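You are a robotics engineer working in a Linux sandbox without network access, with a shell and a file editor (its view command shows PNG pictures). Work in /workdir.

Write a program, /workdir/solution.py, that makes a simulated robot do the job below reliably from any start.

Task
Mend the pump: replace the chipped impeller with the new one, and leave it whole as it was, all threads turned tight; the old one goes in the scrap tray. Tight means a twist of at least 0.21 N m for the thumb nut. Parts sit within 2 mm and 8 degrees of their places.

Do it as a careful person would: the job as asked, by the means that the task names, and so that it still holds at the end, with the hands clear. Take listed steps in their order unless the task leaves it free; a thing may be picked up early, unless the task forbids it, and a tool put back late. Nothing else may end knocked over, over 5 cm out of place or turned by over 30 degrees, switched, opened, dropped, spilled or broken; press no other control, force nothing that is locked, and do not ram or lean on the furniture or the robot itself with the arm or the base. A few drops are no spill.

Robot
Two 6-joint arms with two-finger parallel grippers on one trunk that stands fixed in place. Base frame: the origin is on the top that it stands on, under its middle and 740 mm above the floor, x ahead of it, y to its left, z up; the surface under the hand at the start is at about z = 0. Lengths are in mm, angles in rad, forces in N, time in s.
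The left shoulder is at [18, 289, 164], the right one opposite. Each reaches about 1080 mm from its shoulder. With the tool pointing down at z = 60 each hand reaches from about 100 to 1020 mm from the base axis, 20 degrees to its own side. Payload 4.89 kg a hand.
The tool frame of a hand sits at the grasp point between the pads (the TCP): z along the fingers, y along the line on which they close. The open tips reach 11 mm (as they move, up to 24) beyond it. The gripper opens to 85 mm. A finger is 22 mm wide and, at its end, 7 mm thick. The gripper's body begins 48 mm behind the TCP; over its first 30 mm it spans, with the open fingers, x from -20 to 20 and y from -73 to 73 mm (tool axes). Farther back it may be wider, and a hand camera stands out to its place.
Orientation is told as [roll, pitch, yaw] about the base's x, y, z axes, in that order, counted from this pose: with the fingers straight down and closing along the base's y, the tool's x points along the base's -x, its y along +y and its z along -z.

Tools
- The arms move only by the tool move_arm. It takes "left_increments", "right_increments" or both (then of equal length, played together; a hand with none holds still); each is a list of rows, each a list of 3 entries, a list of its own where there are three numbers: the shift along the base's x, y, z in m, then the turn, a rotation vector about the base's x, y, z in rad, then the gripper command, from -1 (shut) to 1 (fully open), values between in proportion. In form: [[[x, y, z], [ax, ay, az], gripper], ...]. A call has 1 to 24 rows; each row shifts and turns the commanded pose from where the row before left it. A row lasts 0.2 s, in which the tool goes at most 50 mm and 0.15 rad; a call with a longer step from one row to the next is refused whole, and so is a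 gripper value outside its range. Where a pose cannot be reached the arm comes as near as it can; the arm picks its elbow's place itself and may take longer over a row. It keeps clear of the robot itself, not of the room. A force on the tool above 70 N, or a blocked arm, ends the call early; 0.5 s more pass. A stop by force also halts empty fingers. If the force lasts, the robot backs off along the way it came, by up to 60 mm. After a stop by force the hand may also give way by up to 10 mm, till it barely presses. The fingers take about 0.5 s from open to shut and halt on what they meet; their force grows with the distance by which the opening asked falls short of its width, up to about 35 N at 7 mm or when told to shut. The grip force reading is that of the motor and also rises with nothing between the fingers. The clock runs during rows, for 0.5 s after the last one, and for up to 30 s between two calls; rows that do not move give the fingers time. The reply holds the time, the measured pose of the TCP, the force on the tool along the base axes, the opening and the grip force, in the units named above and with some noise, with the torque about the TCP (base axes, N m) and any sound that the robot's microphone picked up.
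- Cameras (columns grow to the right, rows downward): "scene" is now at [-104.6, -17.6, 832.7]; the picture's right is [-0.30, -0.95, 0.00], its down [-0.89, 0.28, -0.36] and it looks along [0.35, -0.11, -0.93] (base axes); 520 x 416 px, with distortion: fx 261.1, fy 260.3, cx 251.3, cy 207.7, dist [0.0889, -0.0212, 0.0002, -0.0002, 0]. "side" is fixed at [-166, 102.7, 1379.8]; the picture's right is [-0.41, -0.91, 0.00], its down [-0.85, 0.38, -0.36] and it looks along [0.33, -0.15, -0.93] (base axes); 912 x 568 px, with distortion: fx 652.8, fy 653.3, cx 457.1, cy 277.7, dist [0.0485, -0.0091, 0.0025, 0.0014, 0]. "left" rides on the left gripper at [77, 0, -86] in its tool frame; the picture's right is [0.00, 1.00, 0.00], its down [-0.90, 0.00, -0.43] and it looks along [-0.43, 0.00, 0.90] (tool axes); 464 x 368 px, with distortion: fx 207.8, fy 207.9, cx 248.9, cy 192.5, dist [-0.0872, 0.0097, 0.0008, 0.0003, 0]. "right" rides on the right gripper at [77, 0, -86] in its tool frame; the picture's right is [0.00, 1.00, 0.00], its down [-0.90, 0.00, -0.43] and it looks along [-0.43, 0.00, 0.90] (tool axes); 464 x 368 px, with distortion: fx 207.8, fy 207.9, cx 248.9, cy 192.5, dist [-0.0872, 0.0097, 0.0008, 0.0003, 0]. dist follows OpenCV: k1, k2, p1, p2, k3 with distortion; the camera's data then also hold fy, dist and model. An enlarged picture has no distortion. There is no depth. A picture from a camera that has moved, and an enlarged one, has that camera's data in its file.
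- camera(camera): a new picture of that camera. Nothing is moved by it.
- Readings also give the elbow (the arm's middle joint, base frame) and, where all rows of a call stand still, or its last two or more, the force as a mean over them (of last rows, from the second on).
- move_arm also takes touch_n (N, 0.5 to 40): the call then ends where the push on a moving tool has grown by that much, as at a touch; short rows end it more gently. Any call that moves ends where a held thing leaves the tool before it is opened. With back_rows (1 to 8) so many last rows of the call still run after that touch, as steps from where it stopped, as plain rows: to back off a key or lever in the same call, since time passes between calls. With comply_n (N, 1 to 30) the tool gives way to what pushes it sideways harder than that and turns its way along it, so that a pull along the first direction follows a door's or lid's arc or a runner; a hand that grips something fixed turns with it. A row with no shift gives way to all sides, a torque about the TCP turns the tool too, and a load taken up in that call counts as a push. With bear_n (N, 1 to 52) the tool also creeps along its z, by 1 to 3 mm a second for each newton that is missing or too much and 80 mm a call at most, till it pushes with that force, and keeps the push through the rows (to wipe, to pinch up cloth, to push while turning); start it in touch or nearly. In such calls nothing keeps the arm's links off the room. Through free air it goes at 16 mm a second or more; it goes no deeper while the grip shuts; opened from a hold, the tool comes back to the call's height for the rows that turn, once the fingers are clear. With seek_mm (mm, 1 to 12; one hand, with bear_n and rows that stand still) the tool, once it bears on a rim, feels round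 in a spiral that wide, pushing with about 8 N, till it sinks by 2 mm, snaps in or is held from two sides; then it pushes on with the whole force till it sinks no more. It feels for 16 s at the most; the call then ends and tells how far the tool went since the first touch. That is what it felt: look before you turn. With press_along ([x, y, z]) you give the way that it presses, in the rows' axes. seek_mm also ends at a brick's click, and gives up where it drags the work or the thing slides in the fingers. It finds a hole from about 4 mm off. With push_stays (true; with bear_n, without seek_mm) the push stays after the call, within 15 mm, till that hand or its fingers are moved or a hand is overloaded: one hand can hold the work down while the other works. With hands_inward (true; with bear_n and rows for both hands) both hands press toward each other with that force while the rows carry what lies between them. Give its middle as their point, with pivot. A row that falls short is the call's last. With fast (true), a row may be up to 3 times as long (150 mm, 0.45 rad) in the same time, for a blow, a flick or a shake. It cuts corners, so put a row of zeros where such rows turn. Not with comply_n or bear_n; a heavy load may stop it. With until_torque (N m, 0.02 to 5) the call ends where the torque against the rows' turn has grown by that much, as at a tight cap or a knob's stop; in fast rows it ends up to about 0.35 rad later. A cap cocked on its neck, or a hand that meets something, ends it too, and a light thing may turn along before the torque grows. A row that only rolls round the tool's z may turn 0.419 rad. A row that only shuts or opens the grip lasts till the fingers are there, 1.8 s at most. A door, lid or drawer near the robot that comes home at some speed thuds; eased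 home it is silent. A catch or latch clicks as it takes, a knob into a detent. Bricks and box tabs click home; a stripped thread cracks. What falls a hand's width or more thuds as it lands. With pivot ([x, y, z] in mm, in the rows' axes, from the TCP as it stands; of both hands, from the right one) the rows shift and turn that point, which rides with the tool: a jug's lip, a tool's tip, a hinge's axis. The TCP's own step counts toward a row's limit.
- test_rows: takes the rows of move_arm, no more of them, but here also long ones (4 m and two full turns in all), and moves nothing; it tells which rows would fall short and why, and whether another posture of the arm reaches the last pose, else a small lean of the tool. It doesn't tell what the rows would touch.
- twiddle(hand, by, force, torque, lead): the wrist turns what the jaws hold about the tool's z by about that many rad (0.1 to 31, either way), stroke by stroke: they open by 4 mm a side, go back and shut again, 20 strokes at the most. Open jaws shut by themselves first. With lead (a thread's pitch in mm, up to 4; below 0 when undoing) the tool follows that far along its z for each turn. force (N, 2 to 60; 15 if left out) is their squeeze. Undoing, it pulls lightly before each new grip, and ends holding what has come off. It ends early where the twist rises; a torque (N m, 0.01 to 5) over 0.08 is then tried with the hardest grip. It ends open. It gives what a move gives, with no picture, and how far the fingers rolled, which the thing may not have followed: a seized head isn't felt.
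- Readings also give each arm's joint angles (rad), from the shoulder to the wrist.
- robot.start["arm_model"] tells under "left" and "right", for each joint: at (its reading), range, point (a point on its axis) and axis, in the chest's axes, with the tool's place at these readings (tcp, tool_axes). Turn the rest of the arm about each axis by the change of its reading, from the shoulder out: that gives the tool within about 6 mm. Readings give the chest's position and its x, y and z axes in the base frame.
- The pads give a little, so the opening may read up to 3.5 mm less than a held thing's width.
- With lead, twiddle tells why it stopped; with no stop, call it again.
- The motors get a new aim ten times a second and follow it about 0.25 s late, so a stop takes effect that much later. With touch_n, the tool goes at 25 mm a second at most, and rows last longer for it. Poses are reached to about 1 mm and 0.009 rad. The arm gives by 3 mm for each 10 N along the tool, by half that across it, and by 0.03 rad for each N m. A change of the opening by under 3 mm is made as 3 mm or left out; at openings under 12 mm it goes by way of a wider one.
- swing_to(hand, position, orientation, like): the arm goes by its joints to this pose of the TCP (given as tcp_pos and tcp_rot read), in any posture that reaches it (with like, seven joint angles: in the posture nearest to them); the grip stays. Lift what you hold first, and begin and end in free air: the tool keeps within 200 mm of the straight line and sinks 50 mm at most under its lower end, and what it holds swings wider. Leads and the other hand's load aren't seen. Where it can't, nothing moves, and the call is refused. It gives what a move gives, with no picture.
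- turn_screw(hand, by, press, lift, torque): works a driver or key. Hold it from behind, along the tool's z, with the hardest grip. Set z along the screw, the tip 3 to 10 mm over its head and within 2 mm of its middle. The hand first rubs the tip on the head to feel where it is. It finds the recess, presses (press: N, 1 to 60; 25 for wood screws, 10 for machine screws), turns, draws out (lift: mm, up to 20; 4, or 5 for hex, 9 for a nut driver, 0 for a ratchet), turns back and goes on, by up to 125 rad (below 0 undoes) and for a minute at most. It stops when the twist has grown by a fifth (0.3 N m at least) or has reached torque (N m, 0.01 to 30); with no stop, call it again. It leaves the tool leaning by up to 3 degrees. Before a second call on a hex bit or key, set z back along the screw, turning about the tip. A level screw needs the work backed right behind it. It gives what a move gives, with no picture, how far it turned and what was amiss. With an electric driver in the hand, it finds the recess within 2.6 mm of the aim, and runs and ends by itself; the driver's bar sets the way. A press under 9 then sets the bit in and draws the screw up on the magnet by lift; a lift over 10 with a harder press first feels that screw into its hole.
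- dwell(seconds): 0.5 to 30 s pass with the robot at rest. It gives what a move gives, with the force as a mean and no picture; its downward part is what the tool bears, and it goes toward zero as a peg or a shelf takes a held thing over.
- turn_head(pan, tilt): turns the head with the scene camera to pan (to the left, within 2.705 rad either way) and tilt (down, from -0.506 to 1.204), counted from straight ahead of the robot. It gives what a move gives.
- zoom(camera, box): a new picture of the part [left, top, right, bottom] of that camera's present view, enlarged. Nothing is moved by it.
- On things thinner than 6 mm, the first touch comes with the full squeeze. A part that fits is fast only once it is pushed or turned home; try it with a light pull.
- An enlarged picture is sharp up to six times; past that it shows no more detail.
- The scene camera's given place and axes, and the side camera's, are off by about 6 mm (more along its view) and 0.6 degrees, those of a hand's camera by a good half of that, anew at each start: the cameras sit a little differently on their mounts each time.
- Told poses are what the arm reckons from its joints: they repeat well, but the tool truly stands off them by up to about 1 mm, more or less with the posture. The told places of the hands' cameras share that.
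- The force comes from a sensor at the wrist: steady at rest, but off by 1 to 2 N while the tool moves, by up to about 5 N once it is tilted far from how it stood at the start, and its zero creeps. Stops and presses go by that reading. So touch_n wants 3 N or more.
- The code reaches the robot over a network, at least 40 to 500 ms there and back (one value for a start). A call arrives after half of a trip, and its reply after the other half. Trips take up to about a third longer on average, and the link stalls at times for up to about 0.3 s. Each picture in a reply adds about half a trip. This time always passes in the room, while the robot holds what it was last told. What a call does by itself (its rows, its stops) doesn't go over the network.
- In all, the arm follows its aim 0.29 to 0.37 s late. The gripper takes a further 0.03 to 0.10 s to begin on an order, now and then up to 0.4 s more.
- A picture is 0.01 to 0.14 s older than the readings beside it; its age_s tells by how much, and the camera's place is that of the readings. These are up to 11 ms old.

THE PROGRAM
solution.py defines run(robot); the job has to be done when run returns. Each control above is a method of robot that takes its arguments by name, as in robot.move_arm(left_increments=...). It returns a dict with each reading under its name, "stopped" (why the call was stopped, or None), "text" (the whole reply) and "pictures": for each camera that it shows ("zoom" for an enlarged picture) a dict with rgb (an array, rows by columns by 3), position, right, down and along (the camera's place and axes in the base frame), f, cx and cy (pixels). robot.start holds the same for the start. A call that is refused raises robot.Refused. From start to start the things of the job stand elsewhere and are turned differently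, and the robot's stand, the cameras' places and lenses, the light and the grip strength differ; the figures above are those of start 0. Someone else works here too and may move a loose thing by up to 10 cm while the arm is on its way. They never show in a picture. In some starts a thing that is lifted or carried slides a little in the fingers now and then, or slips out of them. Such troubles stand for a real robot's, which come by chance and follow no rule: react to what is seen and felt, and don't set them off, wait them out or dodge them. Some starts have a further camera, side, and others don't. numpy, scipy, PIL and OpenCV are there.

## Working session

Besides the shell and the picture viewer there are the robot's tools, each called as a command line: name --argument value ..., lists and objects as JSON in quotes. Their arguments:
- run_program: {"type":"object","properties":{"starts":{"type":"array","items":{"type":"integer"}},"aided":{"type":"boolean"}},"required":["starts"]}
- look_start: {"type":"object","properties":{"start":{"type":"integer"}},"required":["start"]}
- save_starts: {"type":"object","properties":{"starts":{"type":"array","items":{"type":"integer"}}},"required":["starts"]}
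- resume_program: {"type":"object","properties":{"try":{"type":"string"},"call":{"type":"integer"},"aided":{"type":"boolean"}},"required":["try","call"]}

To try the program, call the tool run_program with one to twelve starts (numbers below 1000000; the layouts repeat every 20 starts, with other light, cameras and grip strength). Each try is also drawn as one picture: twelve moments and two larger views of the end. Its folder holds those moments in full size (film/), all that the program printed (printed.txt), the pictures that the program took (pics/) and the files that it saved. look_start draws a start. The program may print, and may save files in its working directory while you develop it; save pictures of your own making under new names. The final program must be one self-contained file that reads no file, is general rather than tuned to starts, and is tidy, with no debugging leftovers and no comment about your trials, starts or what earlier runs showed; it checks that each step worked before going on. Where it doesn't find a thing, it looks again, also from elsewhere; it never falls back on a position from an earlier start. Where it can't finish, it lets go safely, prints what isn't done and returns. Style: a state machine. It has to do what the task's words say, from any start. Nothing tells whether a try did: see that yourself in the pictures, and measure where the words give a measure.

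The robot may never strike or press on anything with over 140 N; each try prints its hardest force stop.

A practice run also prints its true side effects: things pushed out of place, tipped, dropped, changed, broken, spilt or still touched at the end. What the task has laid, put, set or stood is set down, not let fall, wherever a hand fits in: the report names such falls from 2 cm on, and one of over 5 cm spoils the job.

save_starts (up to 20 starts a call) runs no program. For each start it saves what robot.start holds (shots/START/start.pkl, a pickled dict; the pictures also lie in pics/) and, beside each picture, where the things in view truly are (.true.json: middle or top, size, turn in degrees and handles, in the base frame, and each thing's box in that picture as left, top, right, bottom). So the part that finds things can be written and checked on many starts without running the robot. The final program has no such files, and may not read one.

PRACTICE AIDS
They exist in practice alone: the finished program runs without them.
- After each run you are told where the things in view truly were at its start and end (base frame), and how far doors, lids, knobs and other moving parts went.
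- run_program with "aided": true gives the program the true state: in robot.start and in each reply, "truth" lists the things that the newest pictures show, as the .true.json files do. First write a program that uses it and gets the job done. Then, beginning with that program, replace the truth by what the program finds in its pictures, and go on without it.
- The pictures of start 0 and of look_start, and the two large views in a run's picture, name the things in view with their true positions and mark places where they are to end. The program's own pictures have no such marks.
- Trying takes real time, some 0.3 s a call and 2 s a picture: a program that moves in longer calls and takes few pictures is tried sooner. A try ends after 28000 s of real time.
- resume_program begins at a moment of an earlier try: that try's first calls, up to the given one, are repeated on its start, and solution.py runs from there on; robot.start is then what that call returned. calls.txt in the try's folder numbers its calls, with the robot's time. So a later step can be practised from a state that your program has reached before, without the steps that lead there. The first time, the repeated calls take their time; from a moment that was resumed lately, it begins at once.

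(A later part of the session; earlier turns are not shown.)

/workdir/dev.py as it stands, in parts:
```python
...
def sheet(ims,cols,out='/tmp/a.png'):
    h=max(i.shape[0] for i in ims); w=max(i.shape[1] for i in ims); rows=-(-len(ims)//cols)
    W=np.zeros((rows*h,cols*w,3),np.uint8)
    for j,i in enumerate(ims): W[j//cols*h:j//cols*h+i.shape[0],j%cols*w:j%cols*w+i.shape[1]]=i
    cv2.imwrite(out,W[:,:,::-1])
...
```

View /tmp/a.png

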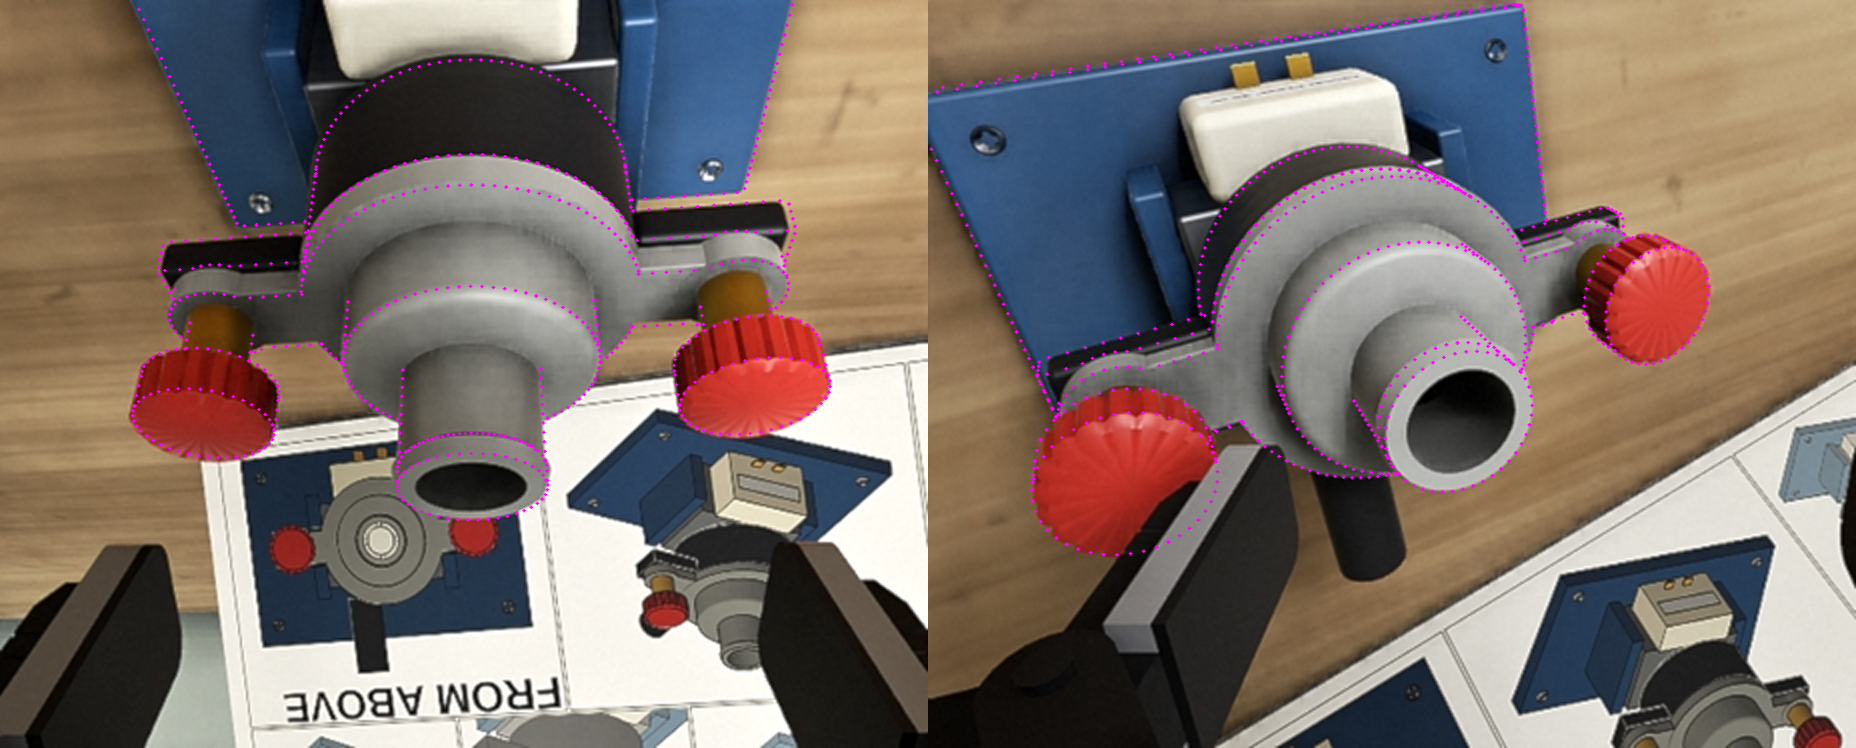

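```bash
cd /workdir && ls -la . src data data/009_start0 runs && cat src/10_geometry.py src/30_vision.py dev.py && cat /tmp/t.py
```

```text
.:
total 60
drwxr-xr-x  8 agent agent 4096 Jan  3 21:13 .
drwxr-xr-x 22 root  root  4096 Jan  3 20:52 ..
drwxr-xr-x  3 agent agent 4096 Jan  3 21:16 data
-rw-r--r--  1 agent agent 3185 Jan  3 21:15 dev.py
-rwxr-xr-x  1 agent agent   58 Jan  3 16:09 mk.sh
-rw-r--r--  1 agent agent  596 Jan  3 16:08 mont.py
drwxr-xr-x  2 agent agent 4096 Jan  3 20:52 pics
drwxr-xr-x 12 agent agent 4096 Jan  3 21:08 runs
drwxr-xr-x 22 agent agent 4096 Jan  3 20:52 shots
-rw-r--r--  1 agent agent 6604 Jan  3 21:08 solution.py
drwxr-xr-x  2 agent agent 4096 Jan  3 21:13 src
drwxr-xr-x  3 agent agent 4096 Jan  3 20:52 start0
-rw-r--r--  1 agent agent 4191 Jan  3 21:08 xlib.py

data:
total 10132
drwxr-xr-x 3 agent agent     4096 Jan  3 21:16 .
drwxr-xr-x 8 agent agent     4096 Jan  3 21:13 ..
drwxr-xr-x 2 agent agent     4096 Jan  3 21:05 009_start0
-rw-r--r-- 1 agent agent      220 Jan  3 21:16 p0.pkl
-rw-r--r-- 1 agent agent 10357797 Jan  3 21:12 views0.pkl

data/009_start0:
total 9660
drwxr-xr-x 2 agent agent   4096 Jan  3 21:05 .
drwxr-xr-x 3 agent agent   4096 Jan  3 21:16 ..
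-rw-r--r-- 1 agent agent    275 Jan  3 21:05 185_right.json
-rw-r--r-- 1 agent agent 228051 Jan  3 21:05 185_right.png
-rw-r--r-- 1 agent agent    196 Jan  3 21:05 186_zoom.json
-rw-r--r-- 1 agent agent 228753 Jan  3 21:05 186_zoom.png
-rw-r--r-- 1 agent agent    275 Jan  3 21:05 187_scene.json
-rw-r--r-- 1 agent agent 339350 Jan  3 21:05 187_scene.png
-rw-r--r-- 1 agent agent    272 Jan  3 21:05 190_right.json
-rw-r--r-- 1 agent agent 239759 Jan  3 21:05 190_right.png
-rw-r--r-- 1 agent agent    195 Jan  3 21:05 191_zoom.json
-rw-r--r-- 1 agent agent 198560 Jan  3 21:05 191_zoom.png
-rw-r--r-- 1 agent agent    273 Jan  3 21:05 193_right.json
-rw-r--r-- 1 agent agent 226679 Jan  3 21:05 193_right.png
-rw-r--r-- 1 agent agent    194 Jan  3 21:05 194_zoom.json
-rw-r--r-- 1 agent agent 197820 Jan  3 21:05 194_zoom.png
-rw-r--r-- 1 agent agent    272 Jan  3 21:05 198_right.json
-rw-r--r-- 1 agent agent 222525 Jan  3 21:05 198_right.png
-rw-r--r-- 1 agent agent    194 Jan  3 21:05 199_zoom.json
-rw-r--r-- 1 agent agent 216476 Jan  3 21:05 199_zoom.png
-rw-r--r-- 1 agent agent    276 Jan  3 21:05 200_scene.json
-rw-r--r-- 1 agent agent 333060 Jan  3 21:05 200_scene.png
-rw-r--r-- 1 agent agent    273 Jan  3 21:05 204_right.json
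-rw-r--r-- 1 agent agent 227947 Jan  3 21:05 204_right.png
-rw-r--r-- 1 agent agent    195 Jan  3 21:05 205_zoom.json
-rw-r--r-- 1 agent agent 212790 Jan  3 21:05 205_zoom.png
-rw-r--r-- 1 agent agent    276 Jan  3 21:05 206_scene.json
-rw-r--r-- 1 agent agent 335765 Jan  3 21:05 206_scene.png
-rw-r--r-- 1 agent agent    280 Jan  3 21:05 220_scene.json
-rw-r--r-- 1 agent agent 335893 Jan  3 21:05 220_scene.png
-rw-r--r-- 1 agent agent    271 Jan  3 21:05 221_right.json
-rw-r--r-- 1 agent agent 226684 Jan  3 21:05 221_right.png
-rw-r--r-- 1 agent agent    192 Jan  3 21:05 222_zoom.json
-rw-r--r-- 1 agent agent 210316 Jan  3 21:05 222_zoom.png
-rw-r--r-- 1 agent agent    273 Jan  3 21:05 226_right.json
-rw-r--r-- 1 agent agent 229570 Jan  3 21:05 226_right.png
-rw-r--r-- 1 agent agent    194 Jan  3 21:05 227_zoom.json
-rw-r--r-- 1 agent agent 213382 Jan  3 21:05 227_zoom.png
-rw-r--r-- 1 agent agent    276 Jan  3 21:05 228_scene.json
-rw-r--r-- 1 agent agent 335290 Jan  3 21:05 228_scene.png
-rw-r--r-- 1 agent agent    276 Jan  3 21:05 240_scene.json
-rw-r--r-- 1 agent agent 334825 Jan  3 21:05 240_scene.png
-rw-r--r-- 1 agent agent    271 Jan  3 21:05 249_right.json
-rw-r--r-- 1 agent agent 225924 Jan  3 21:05 249_right.png
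-rw-r--r-- 1 agent agent    192 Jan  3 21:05 250_zoom.json
-rw-r--r-- 1 agent agent 225609 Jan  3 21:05 250_zoom.png
-rw-r--r-- 1 agent agent    276 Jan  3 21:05 254_scene.json
-rw-r--r-- 1 agent agent 333882 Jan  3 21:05 254_scene.png
-rw-r--r-- 1 agent agent    275 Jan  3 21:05 264_right.json
-rw-r--r-- 1 agent agent 226061 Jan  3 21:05 264_right.png
-rw-r--r-- 1 agent agent    195 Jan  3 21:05 265_zoom.json
-rw-r--r-- 1 agent agent 213165 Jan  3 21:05 265_zoom.png
-rw-r--r-- 1 agent agent    275 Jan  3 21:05 267_scene.json
-rw-r--r-- 1 agent agent 335399 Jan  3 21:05 267_scene.png
-rw-r--r-- 1 agent agent    276 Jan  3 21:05 269_scene.json
-rw-r--r-- 1 agent agent 335456 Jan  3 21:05 269_scene.png
-rw-r--r-- 1 agent agent    276 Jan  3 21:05 272_scene.json
-rw-r--r-- 1 agent agent 335585 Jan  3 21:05 272_scene.png
-rw-r--r-- 1 agent agent    276 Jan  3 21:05 275_scene.json
-rw-r--r-- 1 agent agent 335645 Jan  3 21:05 275_scene.png
-rw-r--r-- 1 agent agent    276 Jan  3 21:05 278_scene.json
-rw-r--r-- 1 agent agent 335658 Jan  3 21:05 278_scene.png
-rw-r--r-- 1 agent agent    275 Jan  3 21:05 281_scene.json
-rw-r--r-- 1 agent agent 335882 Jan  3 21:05 281_scene.png
-rw-r--r-- 1 agent agent    276 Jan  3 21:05 284_scene.json
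-rw-r--r-- 1 agent agent 335760 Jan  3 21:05 284_scene.png
-rw-r--r-- 1 agent agent    276 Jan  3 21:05 287_scene.json
-rw-r--r-- 1 agent agent 336040 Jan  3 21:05 287_scene.png
-rw-r--r-- 1 agent agent    275 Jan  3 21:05 290_scene.json
-rw-r--r-- 1 agent agent 335809 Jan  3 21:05 290_scene.png
-rw-r--r-- 1 agent agent    276 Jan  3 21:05 307_scene.json
-rw-r--r-- 1 agent agent 335784 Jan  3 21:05 307_scene.png

runs:
total 48
drwxr-xr-x 12 agent agent 4096 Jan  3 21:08 .
drwxr-xr-x  8 agent agent 4096 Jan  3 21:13 ..
drwxr-xr-x  2 agent agent 4096 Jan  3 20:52 002_start0
drwxr-xr-x  2 agent agent 4096 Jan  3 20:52 003_start0
drwxr-xr-x  2 agent agent 4096 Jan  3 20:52 004_start0
drwxr-xr-x  2 agent agent 4096 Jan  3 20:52 005_start0
drwxr-xr-x  2 agent agent 4096 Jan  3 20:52 006_start0
drwxr-xr-x  2 agent agent 4096 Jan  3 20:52 007_start0
drwxr-xr-x  2 agent agent 4096 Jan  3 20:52 008_start0
drwxr-xr-x  4 agent agent 4096 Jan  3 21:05 009_start0
drwxr-xr-x  4 agent agent 4096 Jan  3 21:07 010_start0
drwxr-xr-x  4 agent agent 4096 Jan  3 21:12 011_start0

src:
total 24
drwxr-xr-x 2 agent agent 4096 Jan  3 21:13 .
drwxr-xr-x 8 agent agent 4096 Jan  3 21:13 ..
-rw-r--r-- 1 agent agent 5588 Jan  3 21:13 10_geometry.py
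-rw-r--r-- 1 agent agent 5869 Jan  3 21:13 30_vision.py
import math
from dataclasses import dataclass, field

import cv2
import numpy as np
from scipy import ndimage
from scipy.optimize import least_squares
from scipy.spatial.transform import Rotation

# ---------------------------------------------------------------------------
# Frames (4 x 4 matrices, mm) and solids
# ---------------------------------------------------------------------------


def frame(position=(0, 0, 0), turn=(0, 0, 0)):
    pose = np.eye(4)
    pose[:3, :3] = Rotation.from_rotvec(np.array(turn, float)).as_matrix()
    pose[:3, 3] = position
    return pose


def standing(xy, z=0.0, yaw=0.0):
    return frame((xy[0], xy[1], z), (0, 0, yaw))


def raised(pose, by):
    return frame((0, 0, by)) @ pose


def apply(pose, points):
    return np.asarray(points, float) @ pose[:3, :3].T + pose[:3, 3]


def turn_of(pose):
    return Rotation.from_matrix(pose[:3, :3]).as_rotvec()


def yaw_of(pose):
    return math.atan2(-pose[0, 1], pose[1, 1])


def tilt_of(pose):
    return math.acos(np.clip(pose[2, 2], -1, 1))


def wrap(angle, period=2 * math.pi):
    return (angle + period / 2) % period - period / 2


def apart(a, b):
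    return math.hypot(a[0] - b[0], a[1] - b[1])


inverse = np.linalg.inv
DOWN = frame(turn=(0, math.pi, 0))


def tool_at(xy, z, yaw):
    """The pose of a tool that points straight down."""
    return standing(xy, z, yaw) @ DOWN


def slab(start, step, low, high):
    """The span of t over which start + t * step lies between low and high."""
    step = np.where(np.abs(step) < 1e-9, 1e-9, step)
    a, b = (low - start) / step, (high - start) / step
    return np.minimum(a, b), np.maximum(a, b)


def circle(radius, z, at=(0, 0), spacing=2.0):
    """Points on a level circle, and their tangents."""
    a = np.linspace(0, 2 * math.pi, max(24, int(2 * math.pi * radius / spacing)), endpoint=False)
    points = np.c_[at[0] + radius * np.cos(a), at[1] + radius * np.sin(a), np.full(len(a), z)]
    return points, np.c_[-np.sin(a), np.cos(a), np.zeros(len(a))]


def segment(a, b, spacing=2.0):
    """Points on a straight edge, and their tangents."""
    a, b = np.array(a, float), np.array(b, float)
    length = np.linalg.norm(b - a)
    count = int(np.clip(length / spacing, 1, 40))
    share = (np.arange(count)[:, None] + 0.5) / count
    return a + share * (b - a), np.tile((b - a) / length, (count, 1))


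class Round:
    """An upright cylinder, with a bore showing in its top if one is given."""

    def __init__(self, radius, low, high, at=(0, 0), bore=0):
        self.radius, self.low, self.high, self.at = radius, low, high, np.array(at, float)
        self.rims = [circle(radius, low, at), circle(radius, high, at)]
        self.corners = np.vstack([rim[0] for rim in self.rims])
        if bore:
            self.rims.append(circle(bore, high, at, spacing=1.0))

    def edges(self, eye):
        towards = eye[:2] - self.at
        distance = np.linalg.norm(towards)
        if distance < 1.2 * self.radius:
            return self.rims
        middle, half = math.atan2(towards[1], towards[0]), math.acos(self.radius / distance)
        flanks = [self.at + self.radius * np.array([math.cos(a), math.sin(a)])
                  for a in (middle - half, middle + half)]
        return self.rims + [segment((*p, self.low), (*p, self.high)) for p in flanks]

    def buries(self, points):
        inside = np.linalg.norm(points[:, :2] - self.at, axis=1) < self.radius - 0.2
        return inside & (points[:, 2] > self.low - 0.1) & (points[:, 2] < self.high + 0.1)

    def hides(self, points, eye):
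        start, step = points[:, :2] - self.at, eye - points
        a = np.sum(step[:, :2] ** 2, axis=1) + 1e-9
        b = np.sum(start * step[:, :2], axis=1)
        root = b * b - a * (np.sum(start ** 2, axis=1) - (self.radius - 0.1) ** 2)
        half = np.sqrt(np.maximum(root, 0))
        enter, leave = slab(points[:, 2], step[:, 2], self.low + 0.1, self.high - 0.1)
        enter, leave = np.maximum(enter, (-b - half) / a), np.minimum(leave, (-b + half) / a)
        return (root > 0) & (np.maximum(enter, 0) < np.minimum(leave, 1))


class Block:
    """A box along the axes."""

    def __init__(self, xs, ys, zs):
        self.low, self.high = np.sort(np.array([xs, ys, zs], float), axis=1).T
        self.corners = np.array([(x, y, z) for x in xs for y in ys for z in zs], float)
        self.rims = [segment(self.corners[i], self.corners[i | bit])
                     for i in range(8) for bit in (1, 2, 4) if not i & bit]

    def edges(self, eye):
        return self.rims

    def buries(self, points):
        margin = np.array([0.2, 0.2, -0.1])
        return np.all((points > self.low + margin) & (points < self.high - margin), axis=1)

    def hides(self, points, eye):
        enter, leave = slab(points, eye - points, self.low + 0.1, self.high - 0.1)
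        return np.maximum(enter.max(axis=1), 0) < np.minimum(leave.min(axis=1), 1)


def hidden_by(solids, pose, points, eye):
    back = inverse(pose)
    points, eye = apply(back, points), apply(back, eye)
    return np.any([solid.hides(points, eye) for solid in solids], axis=0)


def visible_edges(solids, pose, eye):
    """Points and tangents, in the thing's own frame, of the edges that face an eye."""
    pieces = [edge for solid in solids for edge in solid.edges(apply(inverse(pose), eye))]
    points, tangents = (np.vstack(column) for column in zip(*pieces))
    gone = np.any([solid.buries(points) for solid in solids], axis=0)
    gone |= hidden_by(solids, pose, apply(pose, points), eye)
    return points[~gone], tangents[~gone]


# ---------------------------------------------------------------------------
# Pictures
# ---------------------------------------------------------------------------


def told_pose(picture):
    pose = frame(picture["position"])
    axes = np.column_stack([picture["right"], picture["down"], picture["along"]])
    pose[:3, :3] = Rotation.from_matrix(axes).as_matrix()
    return pose


class View:
    """A picture without distortion, with its camera's pose and what blocks the view."""

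    def __init__(self, picture, correction=np.eye(4), blockers=()):
        self.focal = np.array([picture["f"], picture.get("fy", picture["f"])])
        self.centre = np.array([picture["cx"], picture["cy"]])
        self.rgb = np.asarray(picture["rgb"], np.uint8)
        if "dist" in picture:
            lens = np.diag([*self.focal, 1.0])
            lens[:2, 2] = self.centre
            self.rgb = cv2.undistort(self.rgb, lens, np.array(picture["dist"], float))
        self.size = np.array(self.rgb.shape[1::-1])
        self.told = told_pose(picture)
        self.pose = self.told @ correction
        self.blockers = list(blockers)
        self.tone = np.log(cv2.GaussianBlur(self.rgb.astype(np.float32), (0, 0), 0.9) + 25)

    @property
    def eye(self):
        return self.pose[:3, 3]

    def pixels(self, points):
        local = apply(inverse(self.pose), points)
        return self.centre + self.focal * local[..., :2] / np.maximum(local[..., 2:], 1)

    def scale(self, point):
        """Pixels per mm at a point."""
        return self.focal[0] / max(apply(inverse(self.pose), point)[2], 1)

    def shows(self, pixels, margin=2):
        return np.all((pixels > margin) & (pixels < self.size - 1 - margin), axis=-1)

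    def on_level(self, pixels, z):
        """Where the rays through these pixels meet the level z."""
        flat = (np.asarray(pixels, float) - self.centre) / self.focal
        rays = np.concatenate([flat, np.ones_like(flat[..., :1])], axis=-1) @ self.pose[:3, :3].T
        return self.eye + rays * (z - self.eye[2]) / np.minimum(rays[..., 2:], -1e-3)

    def outline(self, solids, pose):
        """The mask that a thing would cover."""
        mask = np.zeros(self.rgb.shape[:2], np.uint8)
        for solid in solids:
            corners = np.clip(self.pixels(apply(pose, solid.corners)), -4000, 4000)
            cv2.fillConvexPoly(mask, cv2.convexHull(np.int32(corners * 8)), 1, shift=3)
        return mask > 0

    def match(self, solids, pose, reach):
        """Pairs a thing's edges with the picture's edges within reach (mm) of them."""
        points, tangents = visible_edges(solids, pose, self.eye)
        placed = apply(pose, points)
        pixels = self.pixels(placed)
        scale = self.scale(pose[:3, 3])
        along = self.pixels(apply(pose, points + tangents)) - pixels
        length = np.linalg.norm(along, axis=1)
        keep = self.shows(pixels) & (length > 0.25 * scale)
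        for blocker in self.blockers:
            keep &= ~hidden_by(*blocker, placed, self.eye)
        points, pixels, along = points[keep], pixels[keep], along[keep] / length[keep, None]
        across = along[:, ::-1] * (1, -1)
        span = max(reach * scale, 2.0)
        steps = np.arange(-math.ceil(span) - 1, math.ceil(span) + 1.1, 0.5)
        spots = pixels[:, None] + steps[None, :, None] * across[:, None]
        profile = sum(np.stack([ndimage.map_coordinates(self.tone[..., c], where[..., ::-1].T, order=1,
                                                        mode="nearest").T for c in range(3)], axis=-1)
                      for where in (spots - along[:, None], spots + along[:, None])) / 2
        slope = np.linalg.norm(profile[:, 2:] - profile[:, :-2], axis=2)
        before, middle, after, steps = slope[:, :-2], slope[:, 1:-1], slope[:, 2:], steps[2:-2]
        peak = (middle >= before) & (middle > after) & (middle > EDGE_CONTRAST)
        merit = peak * np.sqrt(np.minimum(middle, 6 * EDGE_CONTRAST)) * np.exp(-(steps / span) ** 2)
        best = np.arange(len(points)), merit.argmax(axis=1)
        bend = np.minimum(before[best] - 2 * middle[best] + after[best], -1e-9)
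        offset = steps[best[1]] + 0.25 * (before[best] - after[best]) / bend
        found = merit[best] > 0
        targets = pixels + offset[:, None] * across
        return Match(points[found], targets[found], across[found], len(points), scale)


EDGE_CONTRAST = 0.03


@dataclass
class Match:
    points: np.ndarray
    targets: np.ndarray
    across: np.ndarray
    tried: int
    scale: float

    def misses(self, view, pose):
        """How far (mm) each edge point lies from its edge in the picture."""
        gap = view.pixels(apply(pose, self.points)) - self.targets
        return np.sum(gap * self.across, axis=1) / self.scale


def fit_edges(sights, spread, reaches=(3, 2, 1.2, 0.7, 0.7)):
    """Finds the values for which the things' edges lie on the pictures' edges.

    sights(values) yields (view, solids, pose); the values begin at zero and are expected within
    about spread. Returns them, and the share of the edges that the pictures confirm.
    """
    spread = np.array(spread, float)
    values = np.zeros(len(spread))

    def misses(values):
        return np.concatenate([m.misses(view, pose) for m, (view, _, pose) in zip(matches, sights(values))])

    for reach in reaches:
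        matches = [view.match(solids, pose, reach) for view, solids, pose in sights(values)]
        for _ in range(2):
            weight = 1 / np.sqrt(1 + (3 * misses(values) / reach) ** 2)
            values = least_squares(lambda v: np.r_[weight * misses(v), 0.5 * v / spread], values,
                                   x_scale=spread, method="lm").x
    near = max(0.4, 1.0 / min(m.scale for m in matches))
    return values, np.sum(np.abs(misses(values)) < near) / max(sum(m.tried for m in matches), 20)


import glob,json,pickle,numpy as np,cv2
np.set_printoptions(precision=3,suppress=True,linewidth=200)
for f in sorted(glob.glob('/workdir/src/[1-8]*.py')): exec(compile(open(f).read(),f,'exec'))
def loadpic(p):
    d=json.load(open(p.replace('.png','.json'))); d={k:(np.array(v) if isinstance(v,list) else v) for k,v in d.items()}
    d['rgb']=cv2.imread(p)[:,:,::-1].copy(); return d
def overlay(view,items,k=2):
    im=cv2.resize(view.rgb,None,fx=k,fy=k,interpolation=cv2.INTER_CUBIC)
    for solids,pose in items:
        P,_=visible_edges(solids,pose,view.eye); P=apply(pose,P)
        hid=np.zeros(len(P),bool)
        for b in view.blockers: hid|=hidden_by(*b,P,view.eye)
        for (u,v),h in zip((view.pixels(P)+.5)*k-.5,hid): cv2.circle(im,(int(u*16),int(v*16)),18,(0,120,255) if h else (255,0,255),-1,cv2.LINE_AA,4)
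    return im
def sheet(ims,cols,out='/tmp/a.png'):
    h=max(i.shape[0] for i in ims); w=max(i.shape[1] for i in ims); rows=-(-len(ims)//cols)
    W=np.zeros((rows*h,cols*w,3),np.uint8)
    for j,i in enumerate(ims): W[j//cols*h:j//cols*h+i.shape[0],j%cols*w:j%cols*w+i.shape[1]]=i
    cv2.imwrite(out,W[:,:,::-1])
def owner(solids,P):
    """index of the solid on whose edge each point lies"""
    d=[]
    for s in solids:
        if isinstance(s,Round):
            r=np.linalg.norm(P[:,:2]-s.at,axis=1); e=np.abs(r-s.radius)
            if len(s.rims)>2: e=np.minimum(e,np.abs(r-np.linalg.norm(s.rims[2][0][0,:2]-s.at)))
            d.append(e+np.maximum(0,np.maximum(s.low-P[:,2],P[:,2]-s.high)))
        else: d.append(np.maximum(0,np.maximum(s.low-P,P-s.high)).sum(1)+1e-4)
    return np.argmin(d,0)
def morph(A,B,P,own):
    Q=P.copy()
    for i,(a,b) in enumerate(zip(A,B)):
        m=own==i
        if isinstance(a,Round):
            d=P[m,:2]-a.at; r=np.linalg.norm(d,axis=1,keepdims=True); k=np.full_like(r,b.radius/a.radius)
            if len(a.rims)>2: k[r<a.radius-.1]=np.linalg.norm(b.rims[2][0][0,:2]-b.at)/np.linalg.norm(a.rims[2][0][0,:2]-a.at)
            Q[m,:2]=b.at+d*k; Q[m,2]=b.low+(P[m,2]-a.low)*(b.high-b.low)/(a.high-a.low)
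        else: Q[m]=b.low+(P[m]-a.low)*(b.high-b.low)/(a.high-a.low)
    return Q
def fit_dims(build,d0,sights,spread,reaches=(2,1.5,1,.7,.5),dprior=.5):
    n=len(spread); v=np.r_[np.zeros(n),list(d0.values())]; v0=v.copy(); keys=list(d0); sp=np.r_[spread,np.ones(len(keys))*dprior]
    for reach in reaches:
        A=build(**dict(zip(keys,v[n:]))); M=[view.match(A,pose,reach) for view,pose in sights(v[:n])]; own=[owner(A,m.points) for m in M]
        def res(v,split=False):
            B=build(**dict(zip(keys,v[n:]))); r=[]
            for m,o,(view,pose) in zip(M,own,sights(v[:n])):
                r.append(np.sum((view.pixels(apply(pose,morph(A,B,m.points,o)))-m.targets)*m.across,1)/m.scale)
            return r if split else np.concatenate(r)
        for _ in range(2):
            w=1/np.sqrt(1+(3*res(v)/reach)**2)
            v=least_squares(lambda u:np.r_[w*res(u),.5*(u-v0)/sp],v,x_scale=sp,method='lm').x
    print(v[:n],{k:round(float(x),2) for k,x in zip(keys,v[n:])},'med',[round(float(np.median(np.abs(r))),2) for r in res(v,True)])
    return v[:n],build(**dict(zip(keys,v[n:])))
import sys; sys.path.insert(0,'/workdir')
from dev import *
D=pickle.load(open('data/views0.pkl','rb'))
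V=[View(d['zoom']) for d in D]
p=pickle.load(open('/tmp/p.pkl','rb'))
def build(fl,dr,dz,sr,br,bz,bore,ew,cr,kr,k0,k1,px,py,pz,half,er,top):
    S=[Round(35,84,fl),Round(dr,fl,dz),Round(sr,dz,bz),Round(br,bz,top,bore=bore),Block((-ew,ew),(-54,54),(84,fl)),Block((-px,px),(-py,py),(0,pz)),Round(35,58,84),Block((-10,10),(-65,65),(76,84))]
    for s in (-half,half): S+=[Round(er,84,fl,(0,s)),Round(cr,fl,k0,(0,s)),Round(kr,k0,k1,(0,s))]
    return S
d0=dict(fl=89.5,dr=25,dz=106,sr=13,br=13.5,bz=129,bore=10,ew=7.5,cr=7,kr=13.6,k0=105,k1=115.5,px=55,py=80,pz=8,half=54,er=10,top=132)
MOUNT=np.eye(4); MOUNT[:3,:3]=Rotation.from_matrix(np.array([[0,1,0],[-.903,0,-.43],[-.43,0,.903]]).T).as_matrix(); MOUNT[:3,3]=(75.9,.7,-85.6)
T1=[v.told for v in V]
T2=[frame(d['read']['right_tcp_pos'],Rotation.from_euler('xyz',d['read']['right_tcp_rot']).as_rotvec())@DOWN@MOUNT for d in D]
for TT in (T2,T1):
  def sights(u):
    for v,t in zip(V,TT):
        v.pose=t@frame(p[:3]+u[:3],p[3:6]+u[3:6]); yield v,standing(p[6:8]+u[6:8],u[9],p[8]+u[8])
  u,S=fit_dims(build,d0,sights,[3,3,3,.01,.01,.01,3,3,.02,2]); print(p[:9]+u[:9])
sheet([overlay(v,[(S,T)]) for i,(v,T) in enumerate(sights(u)) if i in (8,9)],2)
pickle.dump(p[:9]+u[:9],open('/workdir/data/p0.pkl','wb'))
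```

```bash
cd /workdir && cat xlib.py mk.sh mont.py && cat shots/0/pics/*scene*.true.json | head -150
```

```text
import numpy as np, math
from scipy.spatial.transform import Rotation as Rot
R0=np.diag([-1.,1.,-1.])
class X:
    def __init__(s,robot):
        s.r=robot; s.last=robot.start; s.grip={'left':1.,'right':1.}
        s.pic=None
    def upd(s,r):
        if 'left_tcp_pos' in r: s.last=r
        return r
    def pos(s,h): return np.array(s.last[h+'_tcp_pos'],float)
    def rot(s,h): return Rot.from_euler('xyz',s.last[h+'_tcp_rot'])
    def yaw(s,h): return s.last[h+'_tcp_rot'][2]
    def show(s,h,tag=''):
        r=s.last
        print(tag,'t',r['t'],h,r[h+'_tcp_pos'],r[h+'_tcp_rot'],'F',r[h+'_wrist_force'],r.get(h+'_mean force'),'T',r[h+'_wrist_torque'],'w',r[h+'_gripper_width'],r[h+'_grip_force'],'J6',r[h+'_joint angles'][6],'STOP',(r['stopped'] or '')[:70])
        for k in r:
            if not k.startswith(('left','right','chest','head','stopped')) and k not in('t','text','stopped','truth','pictures','arm_model'): print('    +',k,r[k])
    def g(s,w): return float(np.clip(w/85*2-1,-1,1))
    def goto(s,h,p=None,yaw=None,w=None,rpy=None,step=45,astep=.14,tag='goto',**kw):
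        p0=s.pos(h); p=p0 if p is None else np.array(p,float)
        if rpy is None: rpy=[0,0,s.yaw(h) if yaw is None else yaw]
        rv=(Rot.from_euler('xyz',rpy)*s.rot(h).inv()).as_rotvec()
        if w is not None: s.grip[h]=s.g(w)
        n=max(1,math.ceil(np.linalg.norm(p-p0)/step),math.ceil(np.linalg.norm(rv)/astep))
        rows=[[list((p-p0)/n/1000),list(rv/n),s.grip[h]]]*n
        for i in range(0,n,24):
            r=s.upd(s.r.move_arm(**{h+'_increments':rows[i:i+24]},**kw))
            if r['stopped']: break
        s.show(h,tag); return r
    def rel(s,h,d=(0,0,0),rz=0,n=1,w=None,tag='rel',**kw):
        if w is not None: s.grip[h]=s.g(w)
        rows=[[list(np.array(d,float)/n/1000),[0,0,rz/n],s.grip[h]]]*n
        r=s.upd(s.r.move_arm(**{h+'_increments':rows},**kw)); s.show(h,tag); return r
    def cam(s,c):
        r=s.r.camera(camera=c); s.pic=r['pictures'][c]; s.truth=r.get('truth'); return s.pic
    def proj(s,pic,P):
        d=np.array(P,float)-pic['position']; z=d@pic['along']; x=d@pic['right']/z; y=d@pic['down']/z
        k=pic.get('dist',[0]*5); r2=x*x+y*y; m=1+k[0]*r2+k[1]*r2*r2
        return np.array([pic['cx']+pic['f']*x*m,pic['cy']+pic.get('fy',pic['f'])*y*m]),z
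    def zoomat(s,c,P,rad,pic=None):
        pic=pic or s.cam(c); (u,v),z=s.proj(pic,P); a=rad*pic['f']/z
        H,W=pic['rgb'].shape[:2]
        r=s.r.zoom(camera=c,box=[int(max(0,u-a)),int(max(0,v-a)),int(min(W,u+a)),int(min(H,v+a))]); return r['pictures']['zoom']
    def thing(s,name,truth=None):
        return [t for t in (truth or s.last['truth']) if t['name']==name]
    def j6(s,h): return s.last[h+'_joint angles'][6]
    def spin(s,h,a,dz=0,w=None,tag='spin',step=.415,pre=0,post=None,**kw):
        if w is not None: s.grip[h]=s.g(w)
        n=math.ceil(abs(a)/step)
        rows=[[[0,0,0],[0,0,0],s.grip[h]]]*pre+[[[0,0,dz/n/1000],[0,0,a/n],s.grip[h]]]*n
        if post is not None:
            s.grip[h]=s.g(post); rows+=[[[0,0,0],[0,0,0],s.grip[h]]]
        r=s.upd(s.r.move_arm(**{h+'_increments':rows},**kw)); s.show(h,tag); return r
    def tr(s,*names):
        s.cam('scene')
        for t in s.truth:
            if t['name'] in names: print('   TRUE',t['name'],t['centre'],t['yaw'],t['tilt'],t['foot_top_z'])
    def views(s,h,P,rad,z,yaws=(0,),back=50):
        for a in yaws:
            s.goto(h,[P[0]+back*math.cos(a),P[1]+back*math.sin(a),z],a,tag='view')
            s.zoomat(h,P,rad)
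    def fine(s,h,p,yaw,n=2):
        for i in range(n): s.goto(h,p,yaw,tag='fine')
import re,pickle
def arc(x,h,ang,rad,z):
    b=np.array([60,420 if h=='left' else -420]); p=x.pos(h); d=p[:2]-b
    a0=math.atan2(d[1],d[0]); r0=np.hypot(*d); n=20; rows=[]; prev=p
    for k in range(1,n+1):
        t=k/n; a=a0+(ang-a0)*t; u=min(1,2*t); r=r0+(rad-r0)*u
        q=np.array([b[0]+r*math.cos(a),b[1]+r*math.sin(a),p[2]+(z-p[2])*u])
        for j in range(2): rows.append([list((q-prev)/2000),[0,0,(ang-a0)/n/2],1])
        prev=q
    for i in (0,20): x.upd(x.r.move_arm(**{h+'_increments':rows[i:i+20]})); 
    x.show(h,'arc'); print(x.last[h+'_joint angles'],x.last[h+'_elbow'])
#!/bin/bash
cat /workdir/xlib.py - > /workdir/solution.py
import sys
from PIL import Image, ImageDraw
def mont(files,out,cols=3,w=600):
    ims=[Image.open(f).convert('RGB') for f in files]
    ims=[im.resize((w,int(im.height*w/im.width)),Image.LANCZOS) for im in ims]
    h=max(im.height for im in ims)
    rows=(len(ims)+cols-1)//cols
    W=Image.new('RGB',(cols*w,rows*h))
    for j,im in enumerate(ims):
        ImageDraw.Draw(im).text((3,3),'/'.join(files[j].split('/')[-3:]),fill=(255,0,255))
        W.paste(im,((j%cols)*w,(j//cols)*h))
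    W.save(out)
if __name__=='__main__':
    mont(sys.argv[4:],sys.argv[1],int(sys.argv[2]),int(sys.argv[3]))
{"time_s": 0.0, "things": [{"name": "new impeller", "centre": [125.0, 156.0, 16.0], "size": [44.0, 44.0, 31.0], "yaw": -28.0, "tilt": 0, "foot_top_z": [0.0, 31.0], "box": [170, 248, 185, 263]}, {"name": "fluff strainer", "centre": [261.0, 27.0, 91.0], "size": [60.0, 60.0, 22.0], "yaw": -85.0, "tilt": 0, "foot_top_z": [80.0, 102.0]}, {"name": "pump cover", "centre": [261.0, 27.0, 108.0], "size": [128.0, 70.0, 48.0], "yaw": -85.0, "tilt": 0, "foot_top_z": [84.0, 132.0], "box": [182, 186, 222, 207]}, {"name": "thumb nut", "centre": [256.0, 80.0, 104.0], "size": [28.0, 28.0, 28.0], "yaw": -85.0, "tilt": 0, "foot_top_z": [90.0, 117.0], "box": [179, 194, 189, 205]}, {"name": "thumb nut", "centre": [266.0, -27.0, 104.0], "size": [28.0, 28.0, 28.0], "yaw": -85.0, "tilt": 0, "foot_top_z": [90.0, 117.0], "box": [213, 182, 222, 191]}, {"name": "chipped impeller", "centre": [261.0, 27.0, 80.0], "size": [44.0, 44.0, 31.0], "yaw": -85.0, "tilt": 0, "foot_top_z": [64.0, 95.0]}, {"name": "pump scrap", "top": [268.0, -287.0, 4.0], "size": [124.0, 104.0], "yaw": -120.0}, {"name": "pump leaflet", "centre": [513.0, 126.0, 133.0], "size": [420.0, 193.0, 265.0], "yaw": -76.0, "tilt": 0, "foot_top_z": [0.0, 265.0], "box": [42, 53, 225, 202]}]}
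```

```bash
cd /workdir && python mont.py /tmp/a.png 2 800 start0/pics/000_scene.png start0/pics/000_side.png start0/pics/000_left.png start0/pics/000_right.png; python - <<'E'
import sys; sys.path.insert(0,'/workdir')
from dev import *
D=pickle.load(open('data/views0.pkl','rb'))
for d in D: print(d['read']['right_tcp_pos'],d['read']['right_tcp_rot'],d['zoom']['f'],d['zoom']['cx'],d['zoom']['cy'],d['zoom']['rgb'].shape,{k:v for k,v in d['zoom'].items() if k not in('rgb','f','cx','cy','right','down','along')})
sheet([d['zoom']['rgb'] for d in D],4,'/tmp/b.png')
E
```

```text
[261.1, 26.3, 170.2] [0.005, -0.002, 0.0] 422.0 232.9 179.5 (374, 464, 3) {'position': array([185.2,  26.5, 255.5]), 'age_s': 0.043}
[321.1, 26.8, 170.3] [-0.004, 0.004, 0.0] 340.8 233.0 320.8 (374, 464, 3) {'position': array([245.2,  27.7, 256.2]), 'age_s': 0.037}
[320.9, 27.1, 259.6] [0.005, 0.002, 0.0] 546.4 237.5 414.4 (374, 464, 3) {'position': array([245.2,  27.8, 345.4]), 'age_s': 0.05}
[260.5, 76.7, 199.9] [0.002, -0.005, 0.0] 483.0 364.0 214.8 (374, 464, 3) {'position': array([184.2,  77.4, 285. ]), 'age_s': 0.044}
[261.0, 27.3, 164.9] [-0.005, 0.003, -1.567] 412.0 233.9 171.2 (374, 464, 3) {'position': array([261.8, 102.8, 250.8]), 'age_s': 0.039}
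[260.9, 27.3, 164.7] [-0.001, 0.005, 1.572] 412.0 233.9 171.2 (374, 464, 3) {'position': array([260.3, -48.2, 250.8]), 'age_s': 0.041}
[261.2, 27.4, 164.5] [0.0, 0.003, 3.138] 409.5 235.0 170.1 (374, 464, 3) {'position': array([336.4,  26.3, 250.2]), 'age_s': 0.027}
[201.1, 27.5, 194.7] [0.0, 0.003, 3.138] 397.5 234.1 345.5 (374, 464, 3) {'position': array([276.7,  26.8, 280.5]), 'age_s': 0.021}
[230.9, 25.9, 169.9] [0.002, -0.602, 0.004] 421.5 231.8 214.3 (374, 464, 3) {'position': array([119.8,  26. , 197.4]), 'age_s': 0.037}
[260.4, 27.6, 170.2] [0.501, 0.004, -0.005] 396.3 317.5 168.3 (374, 464, 3) {'position': array([184.5, -12.7, 245.7]), 'age_s': 0.03}
```

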